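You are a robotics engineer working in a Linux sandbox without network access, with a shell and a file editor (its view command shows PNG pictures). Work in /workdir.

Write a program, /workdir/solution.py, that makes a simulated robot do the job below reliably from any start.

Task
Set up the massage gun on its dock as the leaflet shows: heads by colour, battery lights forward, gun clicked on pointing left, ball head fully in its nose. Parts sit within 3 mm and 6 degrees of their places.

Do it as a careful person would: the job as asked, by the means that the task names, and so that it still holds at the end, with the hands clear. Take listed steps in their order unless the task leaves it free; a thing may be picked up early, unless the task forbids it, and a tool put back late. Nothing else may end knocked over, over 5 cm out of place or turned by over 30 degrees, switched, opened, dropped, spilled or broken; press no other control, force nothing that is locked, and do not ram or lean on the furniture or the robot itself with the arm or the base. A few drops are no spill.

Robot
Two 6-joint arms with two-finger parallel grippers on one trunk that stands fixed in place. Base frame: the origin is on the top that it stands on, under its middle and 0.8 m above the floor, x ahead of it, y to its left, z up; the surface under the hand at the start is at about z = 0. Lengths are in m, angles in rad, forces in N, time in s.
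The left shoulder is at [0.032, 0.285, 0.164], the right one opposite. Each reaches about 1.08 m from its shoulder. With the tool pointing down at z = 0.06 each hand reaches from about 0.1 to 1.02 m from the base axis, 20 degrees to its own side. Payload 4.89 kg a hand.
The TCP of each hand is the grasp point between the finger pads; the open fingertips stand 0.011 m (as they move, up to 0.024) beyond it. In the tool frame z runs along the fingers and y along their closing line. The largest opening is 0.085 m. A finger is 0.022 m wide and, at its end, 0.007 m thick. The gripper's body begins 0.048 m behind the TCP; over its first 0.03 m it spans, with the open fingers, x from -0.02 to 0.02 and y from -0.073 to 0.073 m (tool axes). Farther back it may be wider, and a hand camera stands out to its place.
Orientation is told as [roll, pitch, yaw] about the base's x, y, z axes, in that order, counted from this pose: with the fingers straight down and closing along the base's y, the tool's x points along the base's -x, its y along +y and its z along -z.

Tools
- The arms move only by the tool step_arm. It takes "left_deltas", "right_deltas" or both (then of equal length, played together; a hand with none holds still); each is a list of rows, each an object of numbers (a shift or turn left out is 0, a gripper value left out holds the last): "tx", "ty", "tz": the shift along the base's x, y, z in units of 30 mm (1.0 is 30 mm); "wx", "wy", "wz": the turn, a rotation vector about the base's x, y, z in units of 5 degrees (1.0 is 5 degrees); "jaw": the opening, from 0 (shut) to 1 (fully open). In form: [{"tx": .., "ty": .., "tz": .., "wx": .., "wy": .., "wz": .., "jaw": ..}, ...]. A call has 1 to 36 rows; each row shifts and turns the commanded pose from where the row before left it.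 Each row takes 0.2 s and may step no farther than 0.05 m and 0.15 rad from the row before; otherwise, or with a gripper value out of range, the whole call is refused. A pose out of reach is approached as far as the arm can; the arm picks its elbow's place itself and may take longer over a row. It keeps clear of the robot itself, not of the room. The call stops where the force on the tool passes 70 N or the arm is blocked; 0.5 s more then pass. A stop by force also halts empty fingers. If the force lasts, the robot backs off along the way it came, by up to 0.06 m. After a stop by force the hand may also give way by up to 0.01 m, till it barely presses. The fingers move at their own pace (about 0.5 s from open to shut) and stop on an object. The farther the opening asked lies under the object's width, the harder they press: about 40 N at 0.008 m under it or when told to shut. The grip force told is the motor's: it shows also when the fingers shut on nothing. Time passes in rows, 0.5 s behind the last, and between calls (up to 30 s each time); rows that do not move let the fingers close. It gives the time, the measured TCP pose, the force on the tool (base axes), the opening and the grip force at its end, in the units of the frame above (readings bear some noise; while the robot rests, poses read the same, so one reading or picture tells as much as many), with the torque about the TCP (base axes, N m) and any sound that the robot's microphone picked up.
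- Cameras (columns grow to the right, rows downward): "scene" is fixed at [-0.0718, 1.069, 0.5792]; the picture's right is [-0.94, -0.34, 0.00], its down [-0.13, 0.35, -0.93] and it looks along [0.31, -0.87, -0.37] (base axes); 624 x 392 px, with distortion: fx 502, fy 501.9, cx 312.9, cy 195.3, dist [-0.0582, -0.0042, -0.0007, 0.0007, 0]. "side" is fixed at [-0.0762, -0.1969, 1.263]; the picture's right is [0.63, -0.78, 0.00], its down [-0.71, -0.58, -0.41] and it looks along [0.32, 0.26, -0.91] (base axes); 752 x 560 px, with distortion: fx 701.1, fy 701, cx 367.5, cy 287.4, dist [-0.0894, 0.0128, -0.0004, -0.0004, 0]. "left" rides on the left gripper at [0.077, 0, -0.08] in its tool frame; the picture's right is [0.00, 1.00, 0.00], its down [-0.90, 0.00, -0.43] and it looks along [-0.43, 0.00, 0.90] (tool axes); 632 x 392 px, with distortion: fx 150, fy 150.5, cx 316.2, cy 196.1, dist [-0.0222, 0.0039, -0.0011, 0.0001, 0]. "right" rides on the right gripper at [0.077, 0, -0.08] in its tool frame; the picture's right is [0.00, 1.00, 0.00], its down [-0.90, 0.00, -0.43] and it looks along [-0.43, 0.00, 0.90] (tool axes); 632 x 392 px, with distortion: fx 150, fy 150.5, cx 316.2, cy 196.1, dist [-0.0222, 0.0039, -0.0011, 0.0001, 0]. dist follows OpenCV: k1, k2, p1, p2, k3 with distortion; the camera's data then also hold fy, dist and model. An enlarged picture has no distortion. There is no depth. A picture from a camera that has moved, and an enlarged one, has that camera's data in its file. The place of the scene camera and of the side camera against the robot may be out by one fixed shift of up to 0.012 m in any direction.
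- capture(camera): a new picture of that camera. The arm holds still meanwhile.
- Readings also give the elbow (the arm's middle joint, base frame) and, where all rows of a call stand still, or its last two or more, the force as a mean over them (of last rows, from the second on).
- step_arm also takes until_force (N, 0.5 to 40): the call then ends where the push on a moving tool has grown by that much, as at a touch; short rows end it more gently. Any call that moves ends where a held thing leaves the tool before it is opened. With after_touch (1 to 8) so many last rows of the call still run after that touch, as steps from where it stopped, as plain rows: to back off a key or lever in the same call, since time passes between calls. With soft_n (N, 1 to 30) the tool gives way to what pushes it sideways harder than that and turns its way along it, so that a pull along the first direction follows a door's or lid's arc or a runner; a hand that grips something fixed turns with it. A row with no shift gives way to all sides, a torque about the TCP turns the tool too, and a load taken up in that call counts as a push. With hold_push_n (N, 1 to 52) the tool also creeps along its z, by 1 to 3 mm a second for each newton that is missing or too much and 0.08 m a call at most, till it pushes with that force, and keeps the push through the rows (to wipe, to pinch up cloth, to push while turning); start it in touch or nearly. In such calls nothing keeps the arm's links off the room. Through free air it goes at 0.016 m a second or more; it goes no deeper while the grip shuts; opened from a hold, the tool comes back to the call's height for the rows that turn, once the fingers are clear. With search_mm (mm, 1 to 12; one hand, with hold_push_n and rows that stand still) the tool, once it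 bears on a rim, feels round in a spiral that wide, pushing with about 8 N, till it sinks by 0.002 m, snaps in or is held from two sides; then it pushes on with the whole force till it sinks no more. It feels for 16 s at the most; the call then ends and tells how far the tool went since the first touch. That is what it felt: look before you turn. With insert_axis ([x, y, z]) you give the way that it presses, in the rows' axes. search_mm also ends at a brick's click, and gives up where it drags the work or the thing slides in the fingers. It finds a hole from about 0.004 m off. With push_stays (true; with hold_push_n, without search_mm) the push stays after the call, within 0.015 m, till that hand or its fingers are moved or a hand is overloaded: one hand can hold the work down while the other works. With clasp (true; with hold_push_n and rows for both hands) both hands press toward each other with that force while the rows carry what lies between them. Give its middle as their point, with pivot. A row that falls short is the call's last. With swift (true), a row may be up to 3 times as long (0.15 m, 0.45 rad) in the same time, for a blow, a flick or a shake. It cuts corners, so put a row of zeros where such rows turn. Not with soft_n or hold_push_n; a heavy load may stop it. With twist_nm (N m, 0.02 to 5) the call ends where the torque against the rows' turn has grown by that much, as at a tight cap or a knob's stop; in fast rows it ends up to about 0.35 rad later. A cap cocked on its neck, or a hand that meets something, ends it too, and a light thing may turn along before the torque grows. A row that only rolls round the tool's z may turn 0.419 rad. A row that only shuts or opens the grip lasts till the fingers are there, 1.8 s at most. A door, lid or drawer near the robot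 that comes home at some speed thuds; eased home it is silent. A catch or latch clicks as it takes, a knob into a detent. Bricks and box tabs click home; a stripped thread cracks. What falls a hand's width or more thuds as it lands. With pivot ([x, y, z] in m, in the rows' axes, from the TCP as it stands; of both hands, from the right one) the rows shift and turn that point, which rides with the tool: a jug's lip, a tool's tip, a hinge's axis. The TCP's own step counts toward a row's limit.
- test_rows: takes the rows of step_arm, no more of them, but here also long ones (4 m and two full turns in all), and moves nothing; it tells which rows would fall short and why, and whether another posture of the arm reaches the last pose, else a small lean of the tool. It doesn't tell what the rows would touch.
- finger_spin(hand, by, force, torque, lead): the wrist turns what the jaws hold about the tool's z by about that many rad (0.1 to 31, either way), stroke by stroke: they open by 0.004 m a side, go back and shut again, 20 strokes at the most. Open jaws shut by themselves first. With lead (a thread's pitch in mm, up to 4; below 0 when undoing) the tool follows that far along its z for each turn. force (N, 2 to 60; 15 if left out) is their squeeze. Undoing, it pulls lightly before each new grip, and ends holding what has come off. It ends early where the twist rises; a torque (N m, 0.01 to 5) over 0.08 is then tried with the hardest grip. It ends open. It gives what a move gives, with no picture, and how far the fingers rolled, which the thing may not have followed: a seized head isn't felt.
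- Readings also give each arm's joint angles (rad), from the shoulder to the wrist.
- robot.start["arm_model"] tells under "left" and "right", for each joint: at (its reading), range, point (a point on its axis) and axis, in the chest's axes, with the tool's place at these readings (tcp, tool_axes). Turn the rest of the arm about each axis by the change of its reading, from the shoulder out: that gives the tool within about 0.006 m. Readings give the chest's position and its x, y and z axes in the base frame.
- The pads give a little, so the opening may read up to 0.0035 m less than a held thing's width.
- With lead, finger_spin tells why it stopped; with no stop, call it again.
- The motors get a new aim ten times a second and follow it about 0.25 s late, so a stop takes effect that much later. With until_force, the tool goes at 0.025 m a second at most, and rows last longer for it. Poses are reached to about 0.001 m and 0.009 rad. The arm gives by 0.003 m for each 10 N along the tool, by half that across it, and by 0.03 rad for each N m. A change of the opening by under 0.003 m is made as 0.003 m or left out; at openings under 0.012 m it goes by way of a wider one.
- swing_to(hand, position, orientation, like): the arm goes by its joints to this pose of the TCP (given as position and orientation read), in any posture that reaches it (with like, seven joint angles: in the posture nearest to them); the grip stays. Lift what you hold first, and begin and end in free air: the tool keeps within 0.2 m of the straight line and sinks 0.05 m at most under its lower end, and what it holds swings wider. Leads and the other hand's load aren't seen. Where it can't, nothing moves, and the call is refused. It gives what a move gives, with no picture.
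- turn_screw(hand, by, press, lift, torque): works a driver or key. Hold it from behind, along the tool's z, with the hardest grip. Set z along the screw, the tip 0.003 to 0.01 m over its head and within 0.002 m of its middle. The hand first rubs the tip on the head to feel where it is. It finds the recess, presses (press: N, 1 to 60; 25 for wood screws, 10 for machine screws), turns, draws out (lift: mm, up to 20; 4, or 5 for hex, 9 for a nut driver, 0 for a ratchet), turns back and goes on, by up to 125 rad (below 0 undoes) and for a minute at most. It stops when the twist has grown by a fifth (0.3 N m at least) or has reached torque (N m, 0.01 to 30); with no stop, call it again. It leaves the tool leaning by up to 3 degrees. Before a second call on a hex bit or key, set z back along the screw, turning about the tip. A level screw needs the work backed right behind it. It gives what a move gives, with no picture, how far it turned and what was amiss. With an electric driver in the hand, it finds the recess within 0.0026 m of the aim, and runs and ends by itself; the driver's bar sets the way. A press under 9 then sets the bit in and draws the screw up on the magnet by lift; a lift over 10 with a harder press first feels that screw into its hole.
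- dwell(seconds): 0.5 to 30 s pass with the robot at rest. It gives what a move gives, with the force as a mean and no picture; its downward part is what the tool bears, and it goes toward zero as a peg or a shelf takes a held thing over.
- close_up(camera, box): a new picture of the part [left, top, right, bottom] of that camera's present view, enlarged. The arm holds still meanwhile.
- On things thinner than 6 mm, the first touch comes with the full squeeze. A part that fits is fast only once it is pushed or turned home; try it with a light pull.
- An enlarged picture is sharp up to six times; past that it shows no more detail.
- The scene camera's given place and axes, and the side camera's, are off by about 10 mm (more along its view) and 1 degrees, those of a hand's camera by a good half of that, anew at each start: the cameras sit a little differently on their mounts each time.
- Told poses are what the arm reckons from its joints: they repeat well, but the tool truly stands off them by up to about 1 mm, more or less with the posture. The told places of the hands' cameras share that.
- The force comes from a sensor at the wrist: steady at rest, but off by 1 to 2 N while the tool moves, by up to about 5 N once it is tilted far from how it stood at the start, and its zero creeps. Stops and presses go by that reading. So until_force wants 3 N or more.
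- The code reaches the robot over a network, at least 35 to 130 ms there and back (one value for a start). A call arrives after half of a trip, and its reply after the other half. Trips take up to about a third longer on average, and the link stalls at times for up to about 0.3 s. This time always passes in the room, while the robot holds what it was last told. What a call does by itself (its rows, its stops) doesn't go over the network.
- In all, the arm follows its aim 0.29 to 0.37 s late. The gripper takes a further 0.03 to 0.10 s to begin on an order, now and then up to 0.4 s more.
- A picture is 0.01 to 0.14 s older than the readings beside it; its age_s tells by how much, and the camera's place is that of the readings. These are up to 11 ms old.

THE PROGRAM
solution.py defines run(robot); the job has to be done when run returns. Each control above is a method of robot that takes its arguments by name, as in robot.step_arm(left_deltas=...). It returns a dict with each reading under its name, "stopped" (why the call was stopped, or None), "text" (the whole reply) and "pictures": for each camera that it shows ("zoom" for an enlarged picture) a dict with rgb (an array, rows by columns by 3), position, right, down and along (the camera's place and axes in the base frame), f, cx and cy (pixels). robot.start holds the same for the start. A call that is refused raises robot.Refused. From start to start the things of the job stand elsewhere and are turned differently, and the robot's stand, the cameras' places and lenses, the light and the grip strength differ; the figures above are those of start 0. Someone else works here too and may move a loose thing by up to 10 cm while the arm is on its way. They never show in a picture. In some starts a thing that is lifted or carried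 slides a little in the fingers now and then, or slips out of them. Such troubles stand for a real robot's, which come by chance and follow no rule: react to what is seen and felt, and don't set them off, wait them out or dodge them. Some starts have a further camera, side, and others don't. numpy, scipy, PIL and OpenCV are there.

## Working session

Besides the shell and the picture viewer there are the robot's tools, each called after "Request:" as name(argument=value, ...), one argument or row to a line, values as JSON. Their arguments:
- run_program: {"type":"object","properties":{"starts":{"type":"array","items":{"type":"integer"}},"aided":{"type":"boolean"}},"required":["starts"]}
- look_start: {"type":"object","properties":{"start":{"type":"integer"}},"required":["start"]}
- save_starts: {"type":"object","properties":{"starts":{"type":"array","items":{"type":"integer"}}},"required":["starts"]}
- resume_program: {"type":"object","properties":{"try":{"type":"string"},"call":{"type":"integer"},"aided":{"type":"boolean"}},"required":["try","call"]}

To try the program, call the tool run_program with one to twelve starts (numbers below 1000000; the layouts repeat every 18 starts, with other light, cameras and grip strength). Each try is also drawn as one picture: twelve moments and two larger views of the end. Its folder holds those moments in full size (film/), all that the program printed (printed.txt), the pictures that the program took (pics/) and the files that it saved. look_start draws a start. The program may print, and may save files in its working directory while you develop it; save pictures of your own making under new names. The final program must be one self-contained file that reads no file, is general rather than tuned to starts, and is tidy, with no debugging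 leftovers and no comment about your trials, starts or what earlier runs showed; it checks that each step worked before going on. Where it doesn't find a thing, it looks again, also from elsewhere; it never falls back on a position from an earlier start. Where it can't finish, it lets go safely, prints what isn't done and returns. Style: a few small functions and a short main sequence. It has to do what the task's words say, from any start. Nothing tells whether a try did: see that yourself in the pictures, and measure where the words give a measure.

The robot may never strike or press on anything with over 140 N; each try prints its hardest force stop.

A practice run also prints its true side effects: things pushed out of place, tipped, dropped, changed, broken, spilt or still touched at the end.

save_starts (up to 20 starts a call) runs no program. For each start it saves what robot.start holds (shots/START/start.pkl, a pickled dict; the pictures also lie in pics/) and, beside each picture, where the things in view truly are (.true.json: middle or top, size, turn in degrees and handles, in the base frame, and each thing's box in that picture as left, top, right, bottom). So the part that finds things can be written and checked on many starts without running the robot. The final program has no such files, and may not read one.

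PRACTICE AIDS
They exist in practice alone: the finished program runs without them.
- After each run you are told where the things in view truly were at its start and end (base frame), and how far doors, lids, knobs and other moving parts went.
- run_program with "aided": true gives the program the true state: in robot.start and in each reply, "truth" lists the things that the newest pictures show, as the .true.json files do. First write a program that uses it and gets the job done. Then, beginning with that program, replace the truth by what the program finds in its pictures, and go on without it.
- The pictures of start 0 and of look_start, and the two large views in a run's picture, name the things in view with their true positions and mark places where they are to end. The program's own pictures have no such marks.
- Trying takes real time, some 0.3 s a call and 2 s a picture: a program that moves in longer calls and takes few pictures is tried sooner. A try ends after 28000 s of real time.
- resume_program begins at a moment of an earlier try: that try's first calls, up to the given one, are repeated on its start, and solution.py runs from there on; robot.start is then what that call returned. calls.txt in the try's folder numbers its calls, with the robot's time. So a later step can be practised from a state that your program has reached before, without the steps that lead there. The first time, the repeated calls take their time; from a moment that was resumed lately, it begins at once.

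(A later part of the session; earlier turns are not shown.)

```bash
cd /workdir; mkdir -p dev view; cat > dev/montage.py <<'E'
import pickle,cv2,numpy as np,json,glob
def grid(ims,cols):
    h=max(i.shape[0] for i in ims);w=max(i.shape[1] for i in ims)
    rows=(len(ims)+cols-1)//cols
    o=np.zeros((rows*h,cols*w,3),np.uint8)
    for k,i in enumerate(ims): o[k//cols*h:k//cols*h+i.shape[0],k%cols*w:k%cols*w+i.shape[1]]=i
    return o
if __name__=='__main__':
  for cam in ['scene','side','left','right']:
    ims=[]
    for s in range(18):
        st=pickle.load(open(f'shots/{s}/start.pkl','rb'))
        if cam in st['pictures']:
            im=st['pictures'][cam]['rgb'][:,:,::-1].copy()
            cv2.putText(im,str(s),(5,25),0,0.9,(0,0,255),2)
            ims.append(im)
    for k in range(0,len(ims),9):
        cv2.imwrite(f'view/{cam}_{k//9}.png',grid(ims[k:k+9],3))
  for s in range(18):
    st=pickle.load(open(f'shots/{s}/start.pkl','rb'))
    th={}
    for f in glob.glob(f'shots/{s}/pics/*.true.json'):
        for t in json.load(open(f))['things']: th[t['name']]=t
    print('==',s,list(st['pictures']),st['left_position'],st['right_position'],st['chest position'],st['pictures']['scene']['position'],st['pictures']['left']['f'])
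    for n in sorted(th):
        t=th[n]
        print('   ',n,t.get('centre'),t.get('size'),t.get('yaw'),t.get('tilt'),t.get('foot_top_z'))
E
python3 dev/montage.py; ls view
```

```text
== 0 ['scene', 'right', 'left', 'side'] [0.5293, 0.1869, 0.3318] [0.5164, -0.2193, 0.2785] [0.0001, -0.0, 0.164] [-0.0718  1.069   0.5792] 150.0
    add key [0.231, -0.305, 0.059] None None None None
    ball massage head [0.25, 0.281, 0.029] [0.036, 0.036, 0.064] -90.0 90 [0.011, 0.047]
    battery pack [0.34, 0.255, 0.059] [0.036, 0.04, 0.1] 38.0 0 [0.009, 0.109]
    bullet massage head [0.395, 0.188, 0.047] [0.025, 0.025, 0.068] -90.0 0 [0.013, 0.081]
    cushion massage head [0.395, -0.033, 0.041] [0.034, 0.034, 0.056] -90.0 0 [0.013, 0.069]
    flat massage head [0.395, 0.022, 0.037] [0.034, 0.034, 0.048] -90.0 0 [0.013, 0.061]
    foam roller [0.58, -0.36, 0.165] [0.139, 0.139, 0.33] 0.0 0 [0.0, 0.33]
    fork massage head [0.395, -0.088, 0.047] [0.042, 0.023, 0.067] -90.0 0 [0.013, 0.08]
    massage ball [0.532, -0.508, 0.038] [0.063, 0.063, 0.063] 0.0 0 [0.006, 0.069]
    massage gun [0.278, -0.182, 0.053] [0.128, 0.048, 0.088] 0.0 0 [0.009, 0.097]
    massage gun leaflet [0.568, 0.05, 0.133] [0.42, 0.193, 0.265] -90.0 0 [0.0, 0.265]
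    mat spray [0.44, -0.315, 0.112] [0.099, 0.052, 0.225] 8.0 0 [0.0, 0.225]
    mat spray trigger [0.41, -0.319, 0.18] None None None None
    spiked massage head [0.395, 0.077, 0.041] [0.032, 0.032, 0.055] -90.0 0 [0.013, 0.068]
    sponge [0.325, -0.325, 0.016] None None None None
    wedge massage head [0.395, 0.132, 0.046] [0.032, 0.023, 0.066] -90.0 0 [0.013, 0.079]
== 1 ['scene', 'right', 'left', 'side'] [0.5145, 0.2236, 0.3485] [0.5797, -0.1977, 0.3019] [-0.0001, 0.0, 0.1638] [0.4253 0.8307 0.4072] 150.0
    ball massage head [0.25, 0.281, 0.029] [0.036, 0.036, 0.064] -90.0 90 [0.011, 0.047]
    battery pack [0.362, 0.258, 0.059] [0.036, 0.04, 0.1] 59.0 0 [0.009, 0.109]
    bullet massage head [0.432, 0.209, 0.043] [0.025, 0.025, 0.068] -46.0 0 [0.009, 0.077]
    cushion massage head [0.395, -0.033, 0.041] [0.034, 0.034, 0.056] -90.0 0 [0.013, 0.069]
    flat massage head [0.395, 0.022, 0.037] [0.034, 0.034, 0.048] -90.0 0 [0.013, 0.061]
    foam roller [0.58, -0.36, 0.165] [0.139, 0.139, 0.33] 0.0 0 [0.0, 0.33]
    fork massage head [0.427, -0.118, 0.043] [0.042, 0.023, 0.067] 75.0 0 [0.009, 0.076]
    massage ball [0.532, -0.508, 0.038] [0.063, 0.063, 0.063] 0.0 0 [0.006, 0.069]
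    massage gun [0.278, -0.182, 0.053] [0.128, 0.048, 0.088] 0.0 0 [0.009, 0.097]
    massage gun leaflet [0.568, 0.05, 0.133] [0.42, 0.193, 0.265] -90.0 0 [0.0, 0.265]
    mat spray [0.44, -0.315, 0.112] [0.099, 0.052, 0.225] 8.0 0 [0.0, 0.225]
    mat spray trigger [0.41, -0.319, 0.18] None None None None
    spiked massage head [0.395, 0.077, 0.041] [0.032, 0.032, 0.055] -90.0 0 [0.013, 0.068]
    sponge [0.325, -0.325, 0.016] None None None None
    wedge massage head [0.43, 0.134, 0.042] [0.032, 0.023, 0.066] 117.0 0 [0.009, 0.075]
    yoga block [0.572, 0.488, 0.038] [0.228, 0.152, 0.076] 84.0 0 [0.0, 0.076]
== 2 ['scene', 'right', 'left', 'side'] [0.5496, 0.1116, 0.2626] [0.4777, -0.2936, 0.3319] [-0.0, -0.0, 0.1641] [0.0324 0.6908 0.3731] 150.0
    ball massage head [0.25, 0.181, 0.029] [0.036, 0.036, 0.064] -90.0 90 [0.011, 0.047]
    battery pack [0.313, 0.245, 0.059] [0.036, 0.04, 0.1] -107.0 0 [0.009, 0.109]
    bullet massage head [0.431, 0.113, 0.043] [0.025, 0.025, 0.068] 87.0 0 [0.009, 0.077]
    cushion massage head [0.395, -0.133, 0.041] [0.034, 0.034, 0.056] -90.0 0 [0.013, 0.069]
    flat massage head [0.433, -0.072, 0.033] [0.034, 0.034, 0.048] -92.0 0 [0.009, 0.057]
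    foam roller [0.58, -0.46, 0.165] [0.139, 0.139, 0.33] 0.0 0 [0.0, 0.33]
    fork massage head [0.395, -0.188, 0.047] [0.042, 0.023, 0.067] -90.0 0 [0.013, 0.08]
    massage gun [0.319, -0.31, 0.032] [0.128, 0.048, 0.088] 13.0 86 [0.005, 0.058]
    massage gun leaflet [0.568, -0.05, 0.133] [0.42, 0.193, 0.265] -90.0 0 [0.0, 0.265]
    massage gun work board [0.32, -0.05, 0.016] [0.6, 0.27, 0.031] -90.0 0 [0.0, 0.031]
    mat spray [0.44, -0.415, 0.112] [0.099, 0.052, 0.225] 8.0 0 [0.0, 0.225]
    mat spray trigger [0.41, -0.419, 0.18] None None None None
    spiked massage head [0.395, -0.023, 0.041] [0.032, 0.032, 0.055] -90.0 0 [0.013, 0.068]
    sponge [0.325, -0.425, 0.016] None None None None
    wedge massage head [0.395, 0.032, 0.046] [0.032, 0.023, 0.066] -90.0 0 [0.013, 0.079]
    yoga block [0.572, 0.388, 0.038] [0.228, 0.152, 0.076] 84.0 0 [0.0, 0.076]
== 3 ['scene', 'right', 'left', 'side'] [0.474, -0.0327, 0.2868] [0.4405, -0.5036, 0.2771] [0.0, -0.0002, 0.1641] [-0.0289  0.5733  0.4367] 150.0
    ball massage head [0.25, 0.131, 0.029] [0.036, 0.036, 0.064] -90.0 90 [0.011, 0.047]
    battery pack [0.395, 0.149, 0.059] [0.036, 0.04, 0.1] -166.0 0 [0.009, 0.109]
    bullet massage head [0.323, 0.067, 0.043] [0.025, 0.025, 0.068] 108.0 0 [0.009, 0.077]
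    cushion massage head [0.395, -0.183, 0.041] [0.034, 0.034, 0.056] -90.0 0 [0.013, 0.069]
    flat massage head [0.395, -0.128, 0.037] [0.034, 0.034, 0.048] -90.0 0 [0.013, 0.061]
    foam roller [0.58, -0.51, 0.165] [0.139, 0.139, 0.33] 0.0 0 [0.0, 0.33]
    fork massage head [0.395, -0.238, 0.047] [0.042, 0.023, 0.067] -90.0 0 [0.013, 0.08]
    massage ball [0.532, -0.658, 0.038] [0.063, 0.063, 0.063] 0.0 0 [0.006, 0.069]
    massage gun [0.278, -0.332, 0.053] [0.128, 0.048, 0.088] 0.0 0 [0.009, 0.097]
    massage gun leaflet [0.568, -0.1, 0.133] [0.42, 0.193, 0.265] -90.0 0 [0.0, 0.265]
    mat spray [0.44, -0.465, 0.112] [0.099, 0.052, 0.225] 8.0 0 [0.0, 0.225]
    mat spray trigger [0.41, -0.469, 0.18] None None None None
    spiked massage head [0.44, -0.078, 0.037] [0.032, 0.032, 0.055] -96.0 0 [0.009, 0.064]
    sponge [0.325, -0.475, 0.016] None None None None
    stretch strap [0.381, -0.649, 0.019] None None None None
    wedge massage head [0.437, 0.011, 0.042] [0.032, 0.023, 0.066] 87.0 0 [0.009, 0.075]
== 4 ['scene', 'right', 'left', 'side'] [0.5392, 0.1541, 0.3058] [0.499, -0.256, 0.2886] [-0.0002, -0.0002, 0.1641] [-0.1381  1.0258  0.5076] 150.0
    add key [0.231, -0.355, 0.059] None None None None
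    ball massage head [0.25, 0.231, 0.029] [0.036, 0.036, 0.064] -90.0 90 [0.011, 0.047]
    battery pack [0.448, 0.267, 0.059] [0.036, 0.04, 0.1] -1.0 0 [0.009, 0.109]
    bullet massage head [0.395, 0.138, 0.047] [0.025, 0.025, 0.068] -90.0 0 [0.013, 0.081]
    cushion massage head [0.395, -0.083, 0.041] [0.034, 0.034, 0.056] -90.0 0 [0.013, 0.069]
    flat massage head [0.395, -0.028, 0.037] [0.034, 0.034, 0.048] -90.0 0 [0.013, 0.061]
    foam roller [0.58, -0.41, 0.165] [0.139, 0.139, 0.33] 0.0 0 [0.0, 0.33]
    fork massage head [0.395, -0.138, 0.047] [0.042, 0.023, 0.067] -90.0 0 [0.013, 0.08]
    massage gun [0.278, -0.232, 0.053] [0.128, 0.048, 0.088] 0.0 0 [0.009, 0.097]
    massage gun leaflet [0.568, 0.0, 0.133] [0.42, 0.193, 0.265] -90.0 0 [0.0, 0.265]
    mat spray [0.44, -0.365, 0.112] [0.099, 0.052, 0.225] 8.0 0 [0.0, 0.225]
    mat spray trigger [0.41, -0.369, 0.18] None None None None
    spiked massage head [0.395, 0.027, 0.041] [0.032, 0.032, 0.055] -90.0 0 [0.013, 0.068]
    sponge [0.325, -0.375, 0.016] None None None None
    start key [0.231, -0.395, 0.059] None None None None
    wedge massage head [0.395, 0.082, 0.046] [0.032, 0.023, 0.066] -90.0 0 [0.013, 0.079]
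== 5 ['scene', 'right', 'left', 'side'] [0.4742, -0.0258, 0.27] [0.427, -0.5241, 0.3199] [0.0, -0.0001, 0.164] [-0.0388  0.5771  0.3889] 150.0
    ball massage head [0.25, 0.131, 0.029] [0.036, 0.036, 0.064] -90.0 90 [0.011, 0.047]
    battery pack [0.331, 0.128, 0.059] [0.036, 0.04, 0.1] 151.0 0 [0.009, 0.109]
    bullet massage head [0.334, 0.089, 0.021] [0.025, 0.025, 0.068] -118.0 90 [0.005, 0.038]
    clear key [0.231, -0.535, 0.059] None None None None
    cushion massage head [0.395, -0.183, 0.041] [0.034, 0.034, 0.056] -90.0 0 [0.013, 0.069]
    flat massage head [0.395, -0.128, 0.037] [0.034, 0.034, 0.048] -90.0 0 [0.013, 0.061]
    foam roller [0.58, -0.51, 0.165] [0.139, 0.139, 0.33] 0.0 0 [0.0, 0.33]
    fork massage head [0.395, -0.238, 0.047] [0.042, 0.023, 0.067] -90.0 0 [0.013, 0.08]
    massage gun [0.328, -0.36, 0.032] [0.128, 0.048, 0.088] 13.0 86 [0.005, 0.058]
    massage gun leaflet [0.567, -0.104, 0.133] [0.42, 0.193, 0.265] -90.0 0 [0.0, 0.265]
    massage gun work board [0.32, -0.1, 0.016] [0.6, 0.27, 0.031] -90.0 0 [0.0, 0.031]
    mat spray [0.44, -0.465, 0.112] [0.099, 0.052, 0.225] 8.0 0 [0.0, 0.225]
    mat spray trigger [0.41, -0.469, 0.18] None None None None
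    spiked massage head [0.395, -0.073, 0.041] [0.032, 0.032, 0.055] -90.0 0 [0.013, 0.068]
    sponge [0.325, -0.475, 0.016] None None None None
    wedge massage head [0.431, 0.025, 0.042] [0.032, 0.023, 0.066] -103.0 0 [0.009, 0.075]
== 6 ['scene', 'right', 'left', 'side'] [0.387, -0.0335, 0.3529] [0.3934, -0.488, 0.3118] [-0.0001, -0.0, 0.164] [ 0.2912 -0.9447  0.4845] 150.0
    add key [0.231, -0.505, 0.059] None None None None
    ball massage head [0.25, 0.081, 0.029] [0.036, 0.036, 0.064] -90.0 90 [0.011, 0.047]
    battery pack [0.452, 0.116, 0.059] [0.036, 0.04, 0.1] -33.0 0 [0.009, 0.109]
    bullet massage head [0.35, 0.056, 0.021] [0.025, 0.025, 0.068] 45.0 90 [0.007, 0.036]
    clear key [0.231, -0.585, 0.059] None None None None
    cushion massage head [0.361, -0.253, 0.037] [0.034, 0.034, 0.056] -160.0 0 [0.009, 0.065]
    flat massage head [0.395, -0.178, 0.037] [0.034, 0.034, 0.048] -90.0 0 [0.013, 0.061]
    foam roller [0.58, -0.56, 0.165] [0.139, 0.139, 0.33] 0.0 0 [0.0, 0.33]
    fork massage head [0.328, -0.317, 0.043] [0.042, 0.023, 0.067] 154.0 0 [0.009, 0.076]
    massage gun [0.278, -0.382, 0.053] [0.128, 0.048, 0.088] 0.0 0 [0.009, 0.097]
    mat spray [0.44, -0.515, 0.112] [0.099, 0.052, 0.225] 8.0 0 [0.0, 0.225]
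    mat spray trigger [0.41, -0.519, 0.18] None None None None
    spiked massage head [0.395, -0.123, 0.041] [0.032, 0.032, 0.055] -90.0 0 [0.013, 0.068]
    sponge [0.325, -0.525, 0.016] None None None None
    start key [0.231, -0.545, 0.059] None None None None
    wedge massage head [0.442, -0.019, 0.042] [0.032, 0.023, 0.066] 6.0 0 [0.009, 0.075]
== 7 ['scene', 'right', 'left', 'side'] [0.5568, 0.0696, 0.3159] [0.4477, -0.3388, 0.2826] [-0.0001, -0.0002, 0.164] [ 0.0798 -0.7963  0.3366] 150.0
    add key [0.231, -0.405, 0.059] None None None None
    ball massage head [0.25, 0.181, 0.029] [0.036, 0.036, 0.064] -90.0 90 [0.011, 0.047]
    battery pack [0.303, 0.233, 0.059] [0.036, 0.04, 0.1] -4.0 0 [0.009, 0.109]
    bullet massage head [0.395, 0.088, 0.047] [0.025, 0.025, 0.068] -90.0 0 [0.013, 0.081]
    cushion massage head [0.395, -0.133, 0.041] [0.034, 0.034, 0.056] -90.0 0 [0.013, 0.069]
    flat massage head [0.395, -0.078, 0.037] [0.034, 0.034, 0.048] -90.0 0 [0.013, 0.061]
    foam roller [0.58, -0.46, 0.165] [0.139, 0.139, 0.33] 0.0 0 [0.0, 0.33]
    fork massage head [0.395, -0.188, 0.047] [0.042, 0.023, 0.067] -90.0 0 [0.013, 0.08]
    massage gun [0.278, -0.282, 0.053] [0.128, 0.048, 0.088] 0.0 0 [0.009, 0.097]
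    massage gun leaflet [0.568, -0.05, 0.133] [0.42, 0.193, 0.265] -90.0 0 [0.0, 0.265]
    mat spray [0.44, -0.415, 0.112] [0.099, 0.052, 0.225] 8.0 0 [0.0, 0.225]
    mat spray trigger [0.41, -0.419, 0.18] None None None None
    spiked massage head [0.395, -0.023, 0.041] [0.032, 0.032, 0.055] -90.0 0 [0.013, 0.068]
    sponge [0.325, -0.425, 0.016] None None None None
    start key [0.231, -0.445, 0.059] None None None None
    wedge massage head [0.395, 0.032, 0.046] [0.032, 0.023, 0.066] -90.0 0 [0.013, 0.079]
== 8 ['scene', 'right', 'left', 'side'] [0.5506, 0.1078, 0.3069] [0.4691, -0.3878, 0.3247] [0.0001, 0.0, 0.164] [-0.0231  0.6473  0.4223] 150.0
    add key [0.231, -0.405, 0.059] None None None None
    ball massage head [0.25, 0.181, 0.029] [0.036, 0.036, 0.064] -90.0 90 [0.011, 0.047]
    battery pack [0.308, 0.221, 0.059] [0.036, 0.04, 0.1] 57.0 0 [0.009, 0.109]
    bullet massage head [0.362, 0.098, 0.043] [0.025, 0.025, 0.068] -4.0 0 [0.009, 0.077]
    cushion massage head [0.395, -0.133, 0.041] [0.034, 0.034, 0.056] -90.0 0 [0.013, 0.069]
    flat massage head [0.395, -0.078, 0.037] [0.034, 0.034, 0.048] -90.0 0 [0.013, 0.061]
    foam roller [0.58, -0.46, 0.165] [0.139, 0.139, 0.33] 0.0 0 [0.0, 0.33]
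    fork massage head [0.395, -0.188, 0.047] [0.042, 0.023, 0.067] -90.0 0 [0.013, 0.08]
    massage gun [0.337, -0.304, 0.032] [0.128, 0.048, 0.088] 133.0 86 [0.005, 0.058]
    massage gun leaflet [0.568, -0.05, 0.133] [0.42, 0.193, 0.265] -90.0 0 [0.0, 0.265]
    mat spray [0.44, -0.415, 0.112] [0.099, 0.052, 0.225] 8.0 0 [0.0, 0.225]
    mat spray trigger [0.41, -0.419, 0.18] None None None None
    spiked massage head [0.395, -0.023, 0.041] [0.032, 0.032, 0.055] -90.0 0 [0.013, 0.068]
    sponge [0.325, -0.425, 0.016] None None None None
    start key [0.231, -0.445, 0.059] None None None None
    wedge massage head [0.395, 0.032, 0.046] [0.032, 0.023, 0.066] -90.0 0 [0.013, 0.079]
== 9 ['scene', 'right', 'left', 'side'] [0.5587, 0.0511, 0.285] [0.4774, -0.2942, 0.3327] [-0.0001, -0.0, 0.1642] [-0.1234  0.972   0.5796] 150.0
    add key [0.231, -0.405, 0.059] None None None None
    ball massage head [0.25, 0.181, 0.029] [0.036, 0.036, 0.064] -90.0 90 [0.011, 0.047]
    battery pack [0.343, 0.275, 0.053] [0.036, 0.04, 0.1] -100.0 23 [-0.001, 0.107]
    bullet massage head [0.352, 0.121, 0.043] [0.025, 0.025, 0.068] -159.0 0 [0.009, 0.077]
    cushion massage head [0.424, -0.145, 0.041] [0.034, 0.034, 0.056] 8.0 1 [0.012, 0.069]
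    flat massage head [0.395, -0.078, 0.037] [0.034, 0.034, 0.048] -90.0 0 [0.013, 0.061]
    foam roller [0.58, -0.46, 0.165] [0.139, 0.139, 0.33] 0.0 0 [0.0, 0.33]
    fork massage head [0.366, -0.19, 0.046] [0.042, 0.023, 0.067] -90.0 1 [0.013, 0.08]
    massage gun [0.352, -0.307, 0.032] [0.128, 0.048, 0.088] -128.0 86 [0.005, 0.058]
    massage gun leaflet [0.568, -0.05, 0.133] [0.42, 0.193, 0.265] -90.0 0 [0.0, 0.265]
    massage gun work board [0.32, -0.05, 0.016] [0.6, 0.27, 0.031] -90.0 0 [0.0, 0.031]
    mat spray [0.44, -0.415, 0.112] [0.099, 0.052, 0.225] 8.0 0 [0.0, 0.225]
    mat spray trigger [0.41, -0.419, 0.18] None None None None
    spiked massage head [0.395, -0.023, 0.041] [0.032, 0.032, 0.055] -90.0 0 [0.013, 0.068]
    sponge [0.325, -0.425, 0.016] None None None None
    wedge massage head [0.362, 0.065, 0.042] [0.032, 0.023, 0.066] -5.0 0 [0.009, 0.075]
== 10 ['scene', 'right', 'left', 'side'] [0.5564, 0.2523, 0.2594] [0.4978, -0.2588, 0.2817] [0.0001, 0.0001, 0.1641] [ 0.0763 -0.6649  0.5165] 150.0
    ball massage head [0.25, 0.281, 0.029] [0.036, 0.036, 0.064] -90.0 90 [0.011, 0.047]
    battery pack [0.315, 0.243, 0.059] [0.036, 0.04, 0.1] -32.0 0 [0.009, 0.109]
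    bullet massage head [0.433, 0.213, 0.043] [0.025, 0.025, 0.068] 136.0 0 [0.009, 0.077]
    cushion massage head [0.395, -0.033, 0.041] [0.034, 0.034, 0.056] -90.0 0 [0.013, 0.069]
    flat massage head [0.395, 0.022, 0.037] [0.034, 0.034, 0.048] -90.0 0 [0.013, 0.061]
    foam roller [0.58, -0.36, 0.165] [0.139, 0.139, 0.33] 0.0 0 [0.0, 0.33]
    fork massage head [0.395, -0.088, 0.047] [0.042, 0.023, 0.067] -90.0 0 [0.013, 0.08]
    massage ball [0.532, -0.508, 0.038] [0.063, 0.063, 0.063] 0.0 0 [0.006, 0.069]
    massage gun [0.278, -0.182, 0.053] [0.128, 0.048, 0.088] 0.0 0 [0.009, 0.097]
    massage gun leaflet [0.568, 0.05, 0.133] [0.42, 0.193, 0.265] -90.0 0 [0.0, 0.265]
    mat spray [0.44, -0.315, 0.112] [0.099, 0.052, 0.225] 8.0 0 [0.0, 0.225]
    mat spray trigger [0.41, -0.319, 0.18] None None None None
    spiked massage head [0.395, 0.077, 0.041] [0.032, 0.032, 0.055] -90.0 0 [0.013, 0.068]
    sponge [0.325, -0.325, 0.016] None None None None
    wedge massage head [0.395, 0.132, 0.046] [0.032, 0.023, 0.066] -90.0 0 [0.013, 0.079]
    yoga block [0.572, 0.488, 0.038] [0.228, 0.152, 0.076] 84.0 0 [0.0, 0.076]
== 11 ['scene', 'right', 'left', 'side'] [0.557, 0.0652, 0.2812] [0.4761, -0.2964, 0.2785] [-0.0001, -0.0, 0.1639] [0.0749 0.6621 0.3387] 150.0
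    add key [0.231, -0.405, 0.059] None None None None
    ball massage head [0.25, 0.181, 0.029] [0.036, 0.036, 0.064] -90.0 90 [0.011, 0.047]
    battery pack [0.425, 0.198, 0.059] [0.036, 0.04, 0.1] 114.0 0 [0.009, 0.109]
    bullet massage head [0.424, 0.105, 0.047] [0.025, 0.025, 0.068] -114.0 1 [0.013, 0.081]
    cushion massage head [0.395, -0.133, 0.041] [0.034, 0.034, 0.056] -90.0 0 [0.013, 0.069]
    flat massage head [0.395, -0.078, 0.037] [0.034, 0.034, 0.048] -90.0 0 [0.013, 0.061]
    foam roller [0.58, -0.46, 0.165] [0.139, 0.139, 0.33] 0.0 0 [0.0, 0.33]
    fork massage head [0.395, -0.188, 0.047] [0.042, 0.023, 0.067] -90.0 0 [0.013, 0.08]
    massage gun [0.251, -0.274, 0.032] [0.128, 0.048, 0.088] 176.0 86 [0.005, 0.058]
    massage gun leaflet [0.568, -0.05, 0.133] [0.42, 0.193, 0.265] -90.0 0 [0.0, 0.265]
    mat spray [0.44, -0.415, 0.112] [0.099, 0.052, 0.225] 8.0 0 [0.0, 0.225]
    mat spray trigger [0.41, -0.419, 0.18] None None None None
    spiked massage head [0.395, -0.023, 0.041] [0.032, 0.032, 0.055] -90.0 0 [0.013, 0.068]
    sponge [0.325, -0.425, 0.016] None None None None
    start key [0.231, -0.445, 0.059] None None None None
    wedge massage head [0.395, 0.032, 0.046] [0.032, 0.023, 0.066] -90.0 0 [0.013, 0.079]
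== 12 ['scene', 'right', 'left', 'side'] [0.3873, -0.0262, 0.3402] [0.3508, -0.4375, 0.258] [-0.0001, -0.0002, 0.1639] [0.1007 0.5677 0.5082] 150.0
    add key [0.231, -0.505, 0.059] None None None None
    ball massage head [0.25, 0.081, 0.029] [0.036, 0.036, 0.064] -90.0 90 [0.011, 0.047]
    battery pack [0.452, 0.105, 0.059] [0.036, 0.04, 0.1] 99.0 0 [0.009, 0.109]
    bullet massage head [0.395, -0.012, 0.047] [0.025, 0.025, 0.068] -90.0 0 [0.013, 0.081]
    clear key [0.231, -0.585, 0.059] None None None None
    cushion massage head [0.395, -0.233, 0.041] [0.034, 0.034, 0.056] -90.0 0 [0.013, 0.069]
    flat massage head [0.395, -0.178, 0.037] [0.034, 0.034, 0.048] -90.0 0 [0.013, 0.061]
    foam roller [0.58, -0.56, 0.165] [0.139, 0.139, 0.33] 0.0 0 [0.0, 0.33]
    fork massage head [0.361, -0.296, 0.043] [0.042, 0.023, 0.067] -109.0 0 [0.009, 0.076]
    massage gun [0.257, -0.369, 0.032] [0.128, 0.048, 0.088] -177.0 86 [0.005, 0.058]
    mat spray [0.44, -0.515, 0.112] [0.099, 0.052, 0.225] 8.0 0 [0.0, 0.225]
    mat spray trigger [0.41, -0.519, 0.18] None None None None
    spiked massage head [0.395, -0.123, 0.041] [0.032, 0.032, 0.055] -90.0 0 [0.013, 0.068]
    sponge [0.325, -0.525, 0.016] None None None None
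    start key [0.231, -0.545, 0.059] None None None None
    wedge massage head [0.395, -0.068, 0.046] [0.032, 0.023, 0.066] -90.0 0 [0.013, 0.079]
== 13 ['scene', 'right', 'left', 'side'] [0.4665, 0.0888, 0.3476] [0.4717, -0.3034, 0.3249] [0.0002, 0.0, 0.1639] [0.0905 0.7298 0.4226] 150.0
    add key [0.231, -0.355, 0.059] None None None None
    ball massage head [0.25, 0.231, 0.029] [0.036, 0.036, 0.064] -90.0 90 [0.011, 0.047]
    battery pack [0.314, 0.179, 0.059] [0.036, 0.04, 0.1] -125.0 0 [0.009, 0.109]
    bullet massage head [0.439, 0.139, 0.043] [0.025, 0.025, 0.068] 105.0 0 [0.009, 0.077]
    cushion massage head [0.395, -0.083, 0.041] [0.034, 0.034, 0.056] -90.0 0 [0.013, 0.069]
    flat massage head [0.395, -0.028, 0.037] [0.034, 0.034, 0.048] -90.0 0 [0.013, 0.061]
    foam roller [0.58, -0.41, 0.165] [0.139, 0.139, 0.33] 0.0 0 [0.0, 0.33]
    fork massage head [0.395, -0.138, 0.047] [0.042, 0.023, 0.067] -90.0 0 [0.013, 0.08]
    massage gun [0.349, -0.238, 0.032] [0.128, 0.048, 0.088] -121.0 86 [0.005, 0.058]
    massage gun leaflet [0.568, 0.0, 0.133] [0.42, 0.193, 0.265] -90.0 0 [0.0, 0.265]
    mat spray [0.44, -0.365, 0.112] [0.099, 0.052, 0.225] 8.0 0 [0.0, 0.225]
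    mat spray trigger [0.41, -0.369, 0.18] None None None None
    spiked massage head [0.427, 0.029, 0.037] [0.032, 0.032, 0.055] 107.0 0 [0.009, 0.064]
    sponge [0.325, -0.375, 0.016] None None None None
    start key [0.231, -0.395, 0.059] None None None None
    wedge massage head [0.395, 0.082, 0.046] [0.032, 0.023, 0.066] -90.0 0 [0.013, 0.079]
== 14 ['scene', 'right', 'left', 'side'] [0.5196, 0.2116, 0.3179] [0.5247, -0.1982, 0.3542] [0.0001, -0.0001, 0.1641] [0.0581 0.7818 0.4923] 150.0
    ball massage head [0.25, 0.281, 0.029] [0.036, 0.036, 0.064] -90.0 90 [0.011, 0.047]
    battery pack [0.316, 0.257, 0.059] [0.036, 0.04, 0.1] 121.0 0 [0.009, 0.109]
    bullet massage head [0.433, 0.172, 0.043] [0.025, 0.025, 0.068] 172.0 0 [0.009, 0.077]
    cushion massage head [0.395, -0.033, 0.041] [0.034, 0.034, 0.056] -90.0 0 [0.013, 0.069]
    flat massage head [0.395, 0.022, 0.037] [0.034, 0.034, 0.048] -90.0 0 [0.013, 0.061]
    foam roller [0.58, -0.36, 0.165] [0.139, 0.139, 0.33] 0.0 0 [0.0, 0.33]
    fork massage head [0.395, -0.088, 0.047] [0.042, 0.023, 0.067] -90.0 0 [0.013, 0.08]
    massage gun [0.278, -0.182, 0.053] [0.128, 0.048, 0.088] 0.0 0 [0.009, 0.097]
    massage gun leaflet [0.568, 0.05, 0.133] [0.42, 0.193, 0.265] -90.0 0 [0.0, 0.265]
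    massage gun work board [0.32, 0.05, 0.016] [0.6, 0.27, 0.031] -90.0 0 [0.0, 0.031]
    mat spray [0.44, -0.315, 0.112] [0.099, 0.052, 0.225] 8.0 0 [0.0, 0.225]
    mat spray trigger [0.41, -0.319, 0.18] None None None None
    spiked massage head [0.395, 0.077, 0.041] [0.032, 0.032, 0.055] -90.0 0 [0.013, 0.068]
    sponge [0.325, -0.325, 0.016] None None None None
    wedge massage head [0.395, 0.132, 0.046] [0.032, 0.023, 0.066] -90.0 0 [0.013, 0.079]
    yoga block [0.572, 0.488, 0.038] [0.228, 0.152, 0.076] 84.0 0 [0.0, 0.076]
== 15 ['scene', 'right', 'left', 'side'] [0.5576, 0.0625, 0.3224] [0.447, -0.3991, 0.3442] [0.0, 0.0001, 0.164] [ 0.0873 -0.8202  0.4559] 150.0
    add key [0.231, -0.405, 0.059] None None None None
    ball massage head [0.25, 0.181, 0.029] [0.036, 0.036, 0.064] -94.0 90 [0.011, 0.047]
    battery pack [0.402, 0.211, 0.059] [0.036, 0.04, 0.1] -18.0 0 [0.009, 0.109]
    bullet massage head [0.431, 0.085, 0.043] [0.025, 0.025, 0.068] -75.0 0 [0.009, 0.077]
    cushion massage head [0.438, -0.132, 0.037] [0.034, 0.034, 0.056] -8.0 0 [0.009, 0.065]
    flat massage head [0.395, -0.078, 0.037] [0.034, 0.034, 0.048] -90.0 0 [0.013, 0.061]
    foam roller [0.58, -0.46, 0.165] [0.139, 0.139, 0.33] 0.0 0 [0.0, 0.33]
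    fork massage head [0.395, -0.188, 0.047] [0.042, 0.023, 0.067] -90.0 0 [0.013, 0.08]
    massage gun [0.278, -0.282, 0.053] [0.128, 0.048, 0.088] 0.0 0 [0.009, 0.097]
    massage gun leaflet [0.568, -0.05, 0.133] [0.42, 0.193, 0.265] -90.0 0 [0.0, 0.265]
    mat spray [0.44, -0.415, 0.112] [0.099, 0.052, 0.225] 8.0 0 [0.0, 0.225]
    mat spray trigger [0.41, -0.419, 0.18] None None None None
    spiked massage head [0.395, -0.023, 0.041] [0.032, 0.032, 0.055] -90.0 0 [0.013, 0.068]
    sponge [0.325, -0.425, 0.016] None None None None
    start key [0.231, -0.445, 0.059] None None None None
    wedge massage head [0.453, 0.039, 0.033] [0.032, 0.023, 0.066] -12.0 58 [0.0, 0.065]
== 16 ['scene', 'right', 'left', 'side'] [0.5369, 0.1631, 0.3361] [0.5061, -0.242, 0.2796] [0.0, -0.0002, 0.1641] [-0.0032  0.6689  0.4306] 150.0
    add key [0.231, -0.355, 0.059] None None None None
    ball massage head [0.25, 0.231, 0.029] [0.036, 0.036, 0.064] -90.0 90 [0.011, 0.047]
    battery pack [0.38, 0.269, 0.059] [0.036, 0.04, 0.1] 24.0 0 [0.009, 0.109]
    bullet massage head [0.395, 0.138, 0.047] [0.025, 0.025, 0.068] -90.0 0 [0.013, 0.081]
    cushion massage head [0.395, -0.083, 0.041] [0.034, 0.034, 0.056] -90.0 0 [0.013, 0.069]
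    flat massage head [0.395, -0.028, 0.037] [0.034, 0.034, 0.048] -90.0 0 [0.013, 0.061]
    foam roller [0.58, -0.41, 0.165] [0.139, 0.139, 0.33] 0.0 0 [0.0, 0.33]
    fork massage head [0.395, -0.138, 0.047] [0.042, 0.023, 0.067] -90.0 0 [0.013, 0.08]
    massage gun [0.355, -0.246, 0.032] [0.128, 0.048, 0.088] 11.0 86 [0.005, 0.058]
    massage gun leaflet [0.568, 0.013, 0.133] [0.42, 0.193, 0.265] -90.0 0 [0.0, 0.265]
    mat spray [0.44, -0.365, 0.112] [0.099, 0.052, 0.225] 8.0 0 [0.0, 0.225]
    mat spray trigger [0.41, -0.369, 0.18] None None None None
    spiked massage head [0.395, 0.027, 0.041] [0.032, 0.032, 0.055] -90.0 0 [0.013, 0.068]
    sponge [0.325, -0.375, 0.016] None None None None
    start key [0.231, -0.395, 0.059] None None None None
    wedge massage head [0.439, 0.054, 0.042] [0.032, 0.023, 0.066] -73.0 0 [0.009, 0.075]
== 17 ['scene', 'right', 'left', 'side'] [0.5601, 0.0273, 0.3533] [0.5066, -0.3268, 0.3474] [-0.0, 0.0002, 0.1642] [ 0.0882 -0.8326  0.3279] 150.0
    add key [0.231, -0.405, 0.059] None None None None
    ball massage head [0.25, 0.181, 0.029] [0.036, 0.036, 0.064] -90.0 90 [0.011, 0.047]
    battery pack [0.4, 0.209, 0.059] [0.036, 0.04, 0.1] -179.0 0 [0.009, 0.109]
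    bullet massage head [0.356, 0.116, 0.043] [0.025, 0.025, 0.068] -104.0 0 [0.009, 0.077]
    cushion massage head [0.395, -0.133, 0.041] [0.034, 0.034, 0.056] -90.0 0 [0.013, 0.069]
    flat massage head [0.395, -0.078, 0.037] [0.034, 0.034, 0.048] -90.0 0 [0.013, 0.061]
    foam roller [0.58, -0.46, 0.165] [0.139, 0.139, 0.33] 0.0 0 [0.0, 0.33]
    fork massage head [0.395, -0.188, 0.047] [0.042, 0.023, 0.067] -90.0 0 [0.013, 0.08]
    massage gun [0.249, -0.319, 0.032] [0.128, 0.048, 0.088] 118.0 86 [0.005, 0.058]
    massage gun leaflet [0.568, -0.05, 0.133] [0.42, 0.193, 0.265] -90.0 0 [0.0, 0.265]
    mat spray [0.44, -0.415, 0.112] [0.099, 0.052, 0.225] 8.0 0 [0.0, 0.225]
    mat spray trigger [0.41, -0.419, 0.18] None None None None
    spiked massage head [0.395, -0.023, 0.041] [0.032, 0.032, 0.055] -90.0 0 [0.013, 0.068]
    sponge [0.325, -0.425, 0.016] None None None None
    start key [0.231, -0.445, 0.059] None None None None
    wedge massage head [0.359, 0.028, 0.042] [0.032, 0.023, 0.066] 67.0 0 [0.009, 0.075]
left_0.png
left_1.png
right_0.png
right_1.png
scene_0.png
scene_1.png
side_0.png
side_1.png
```

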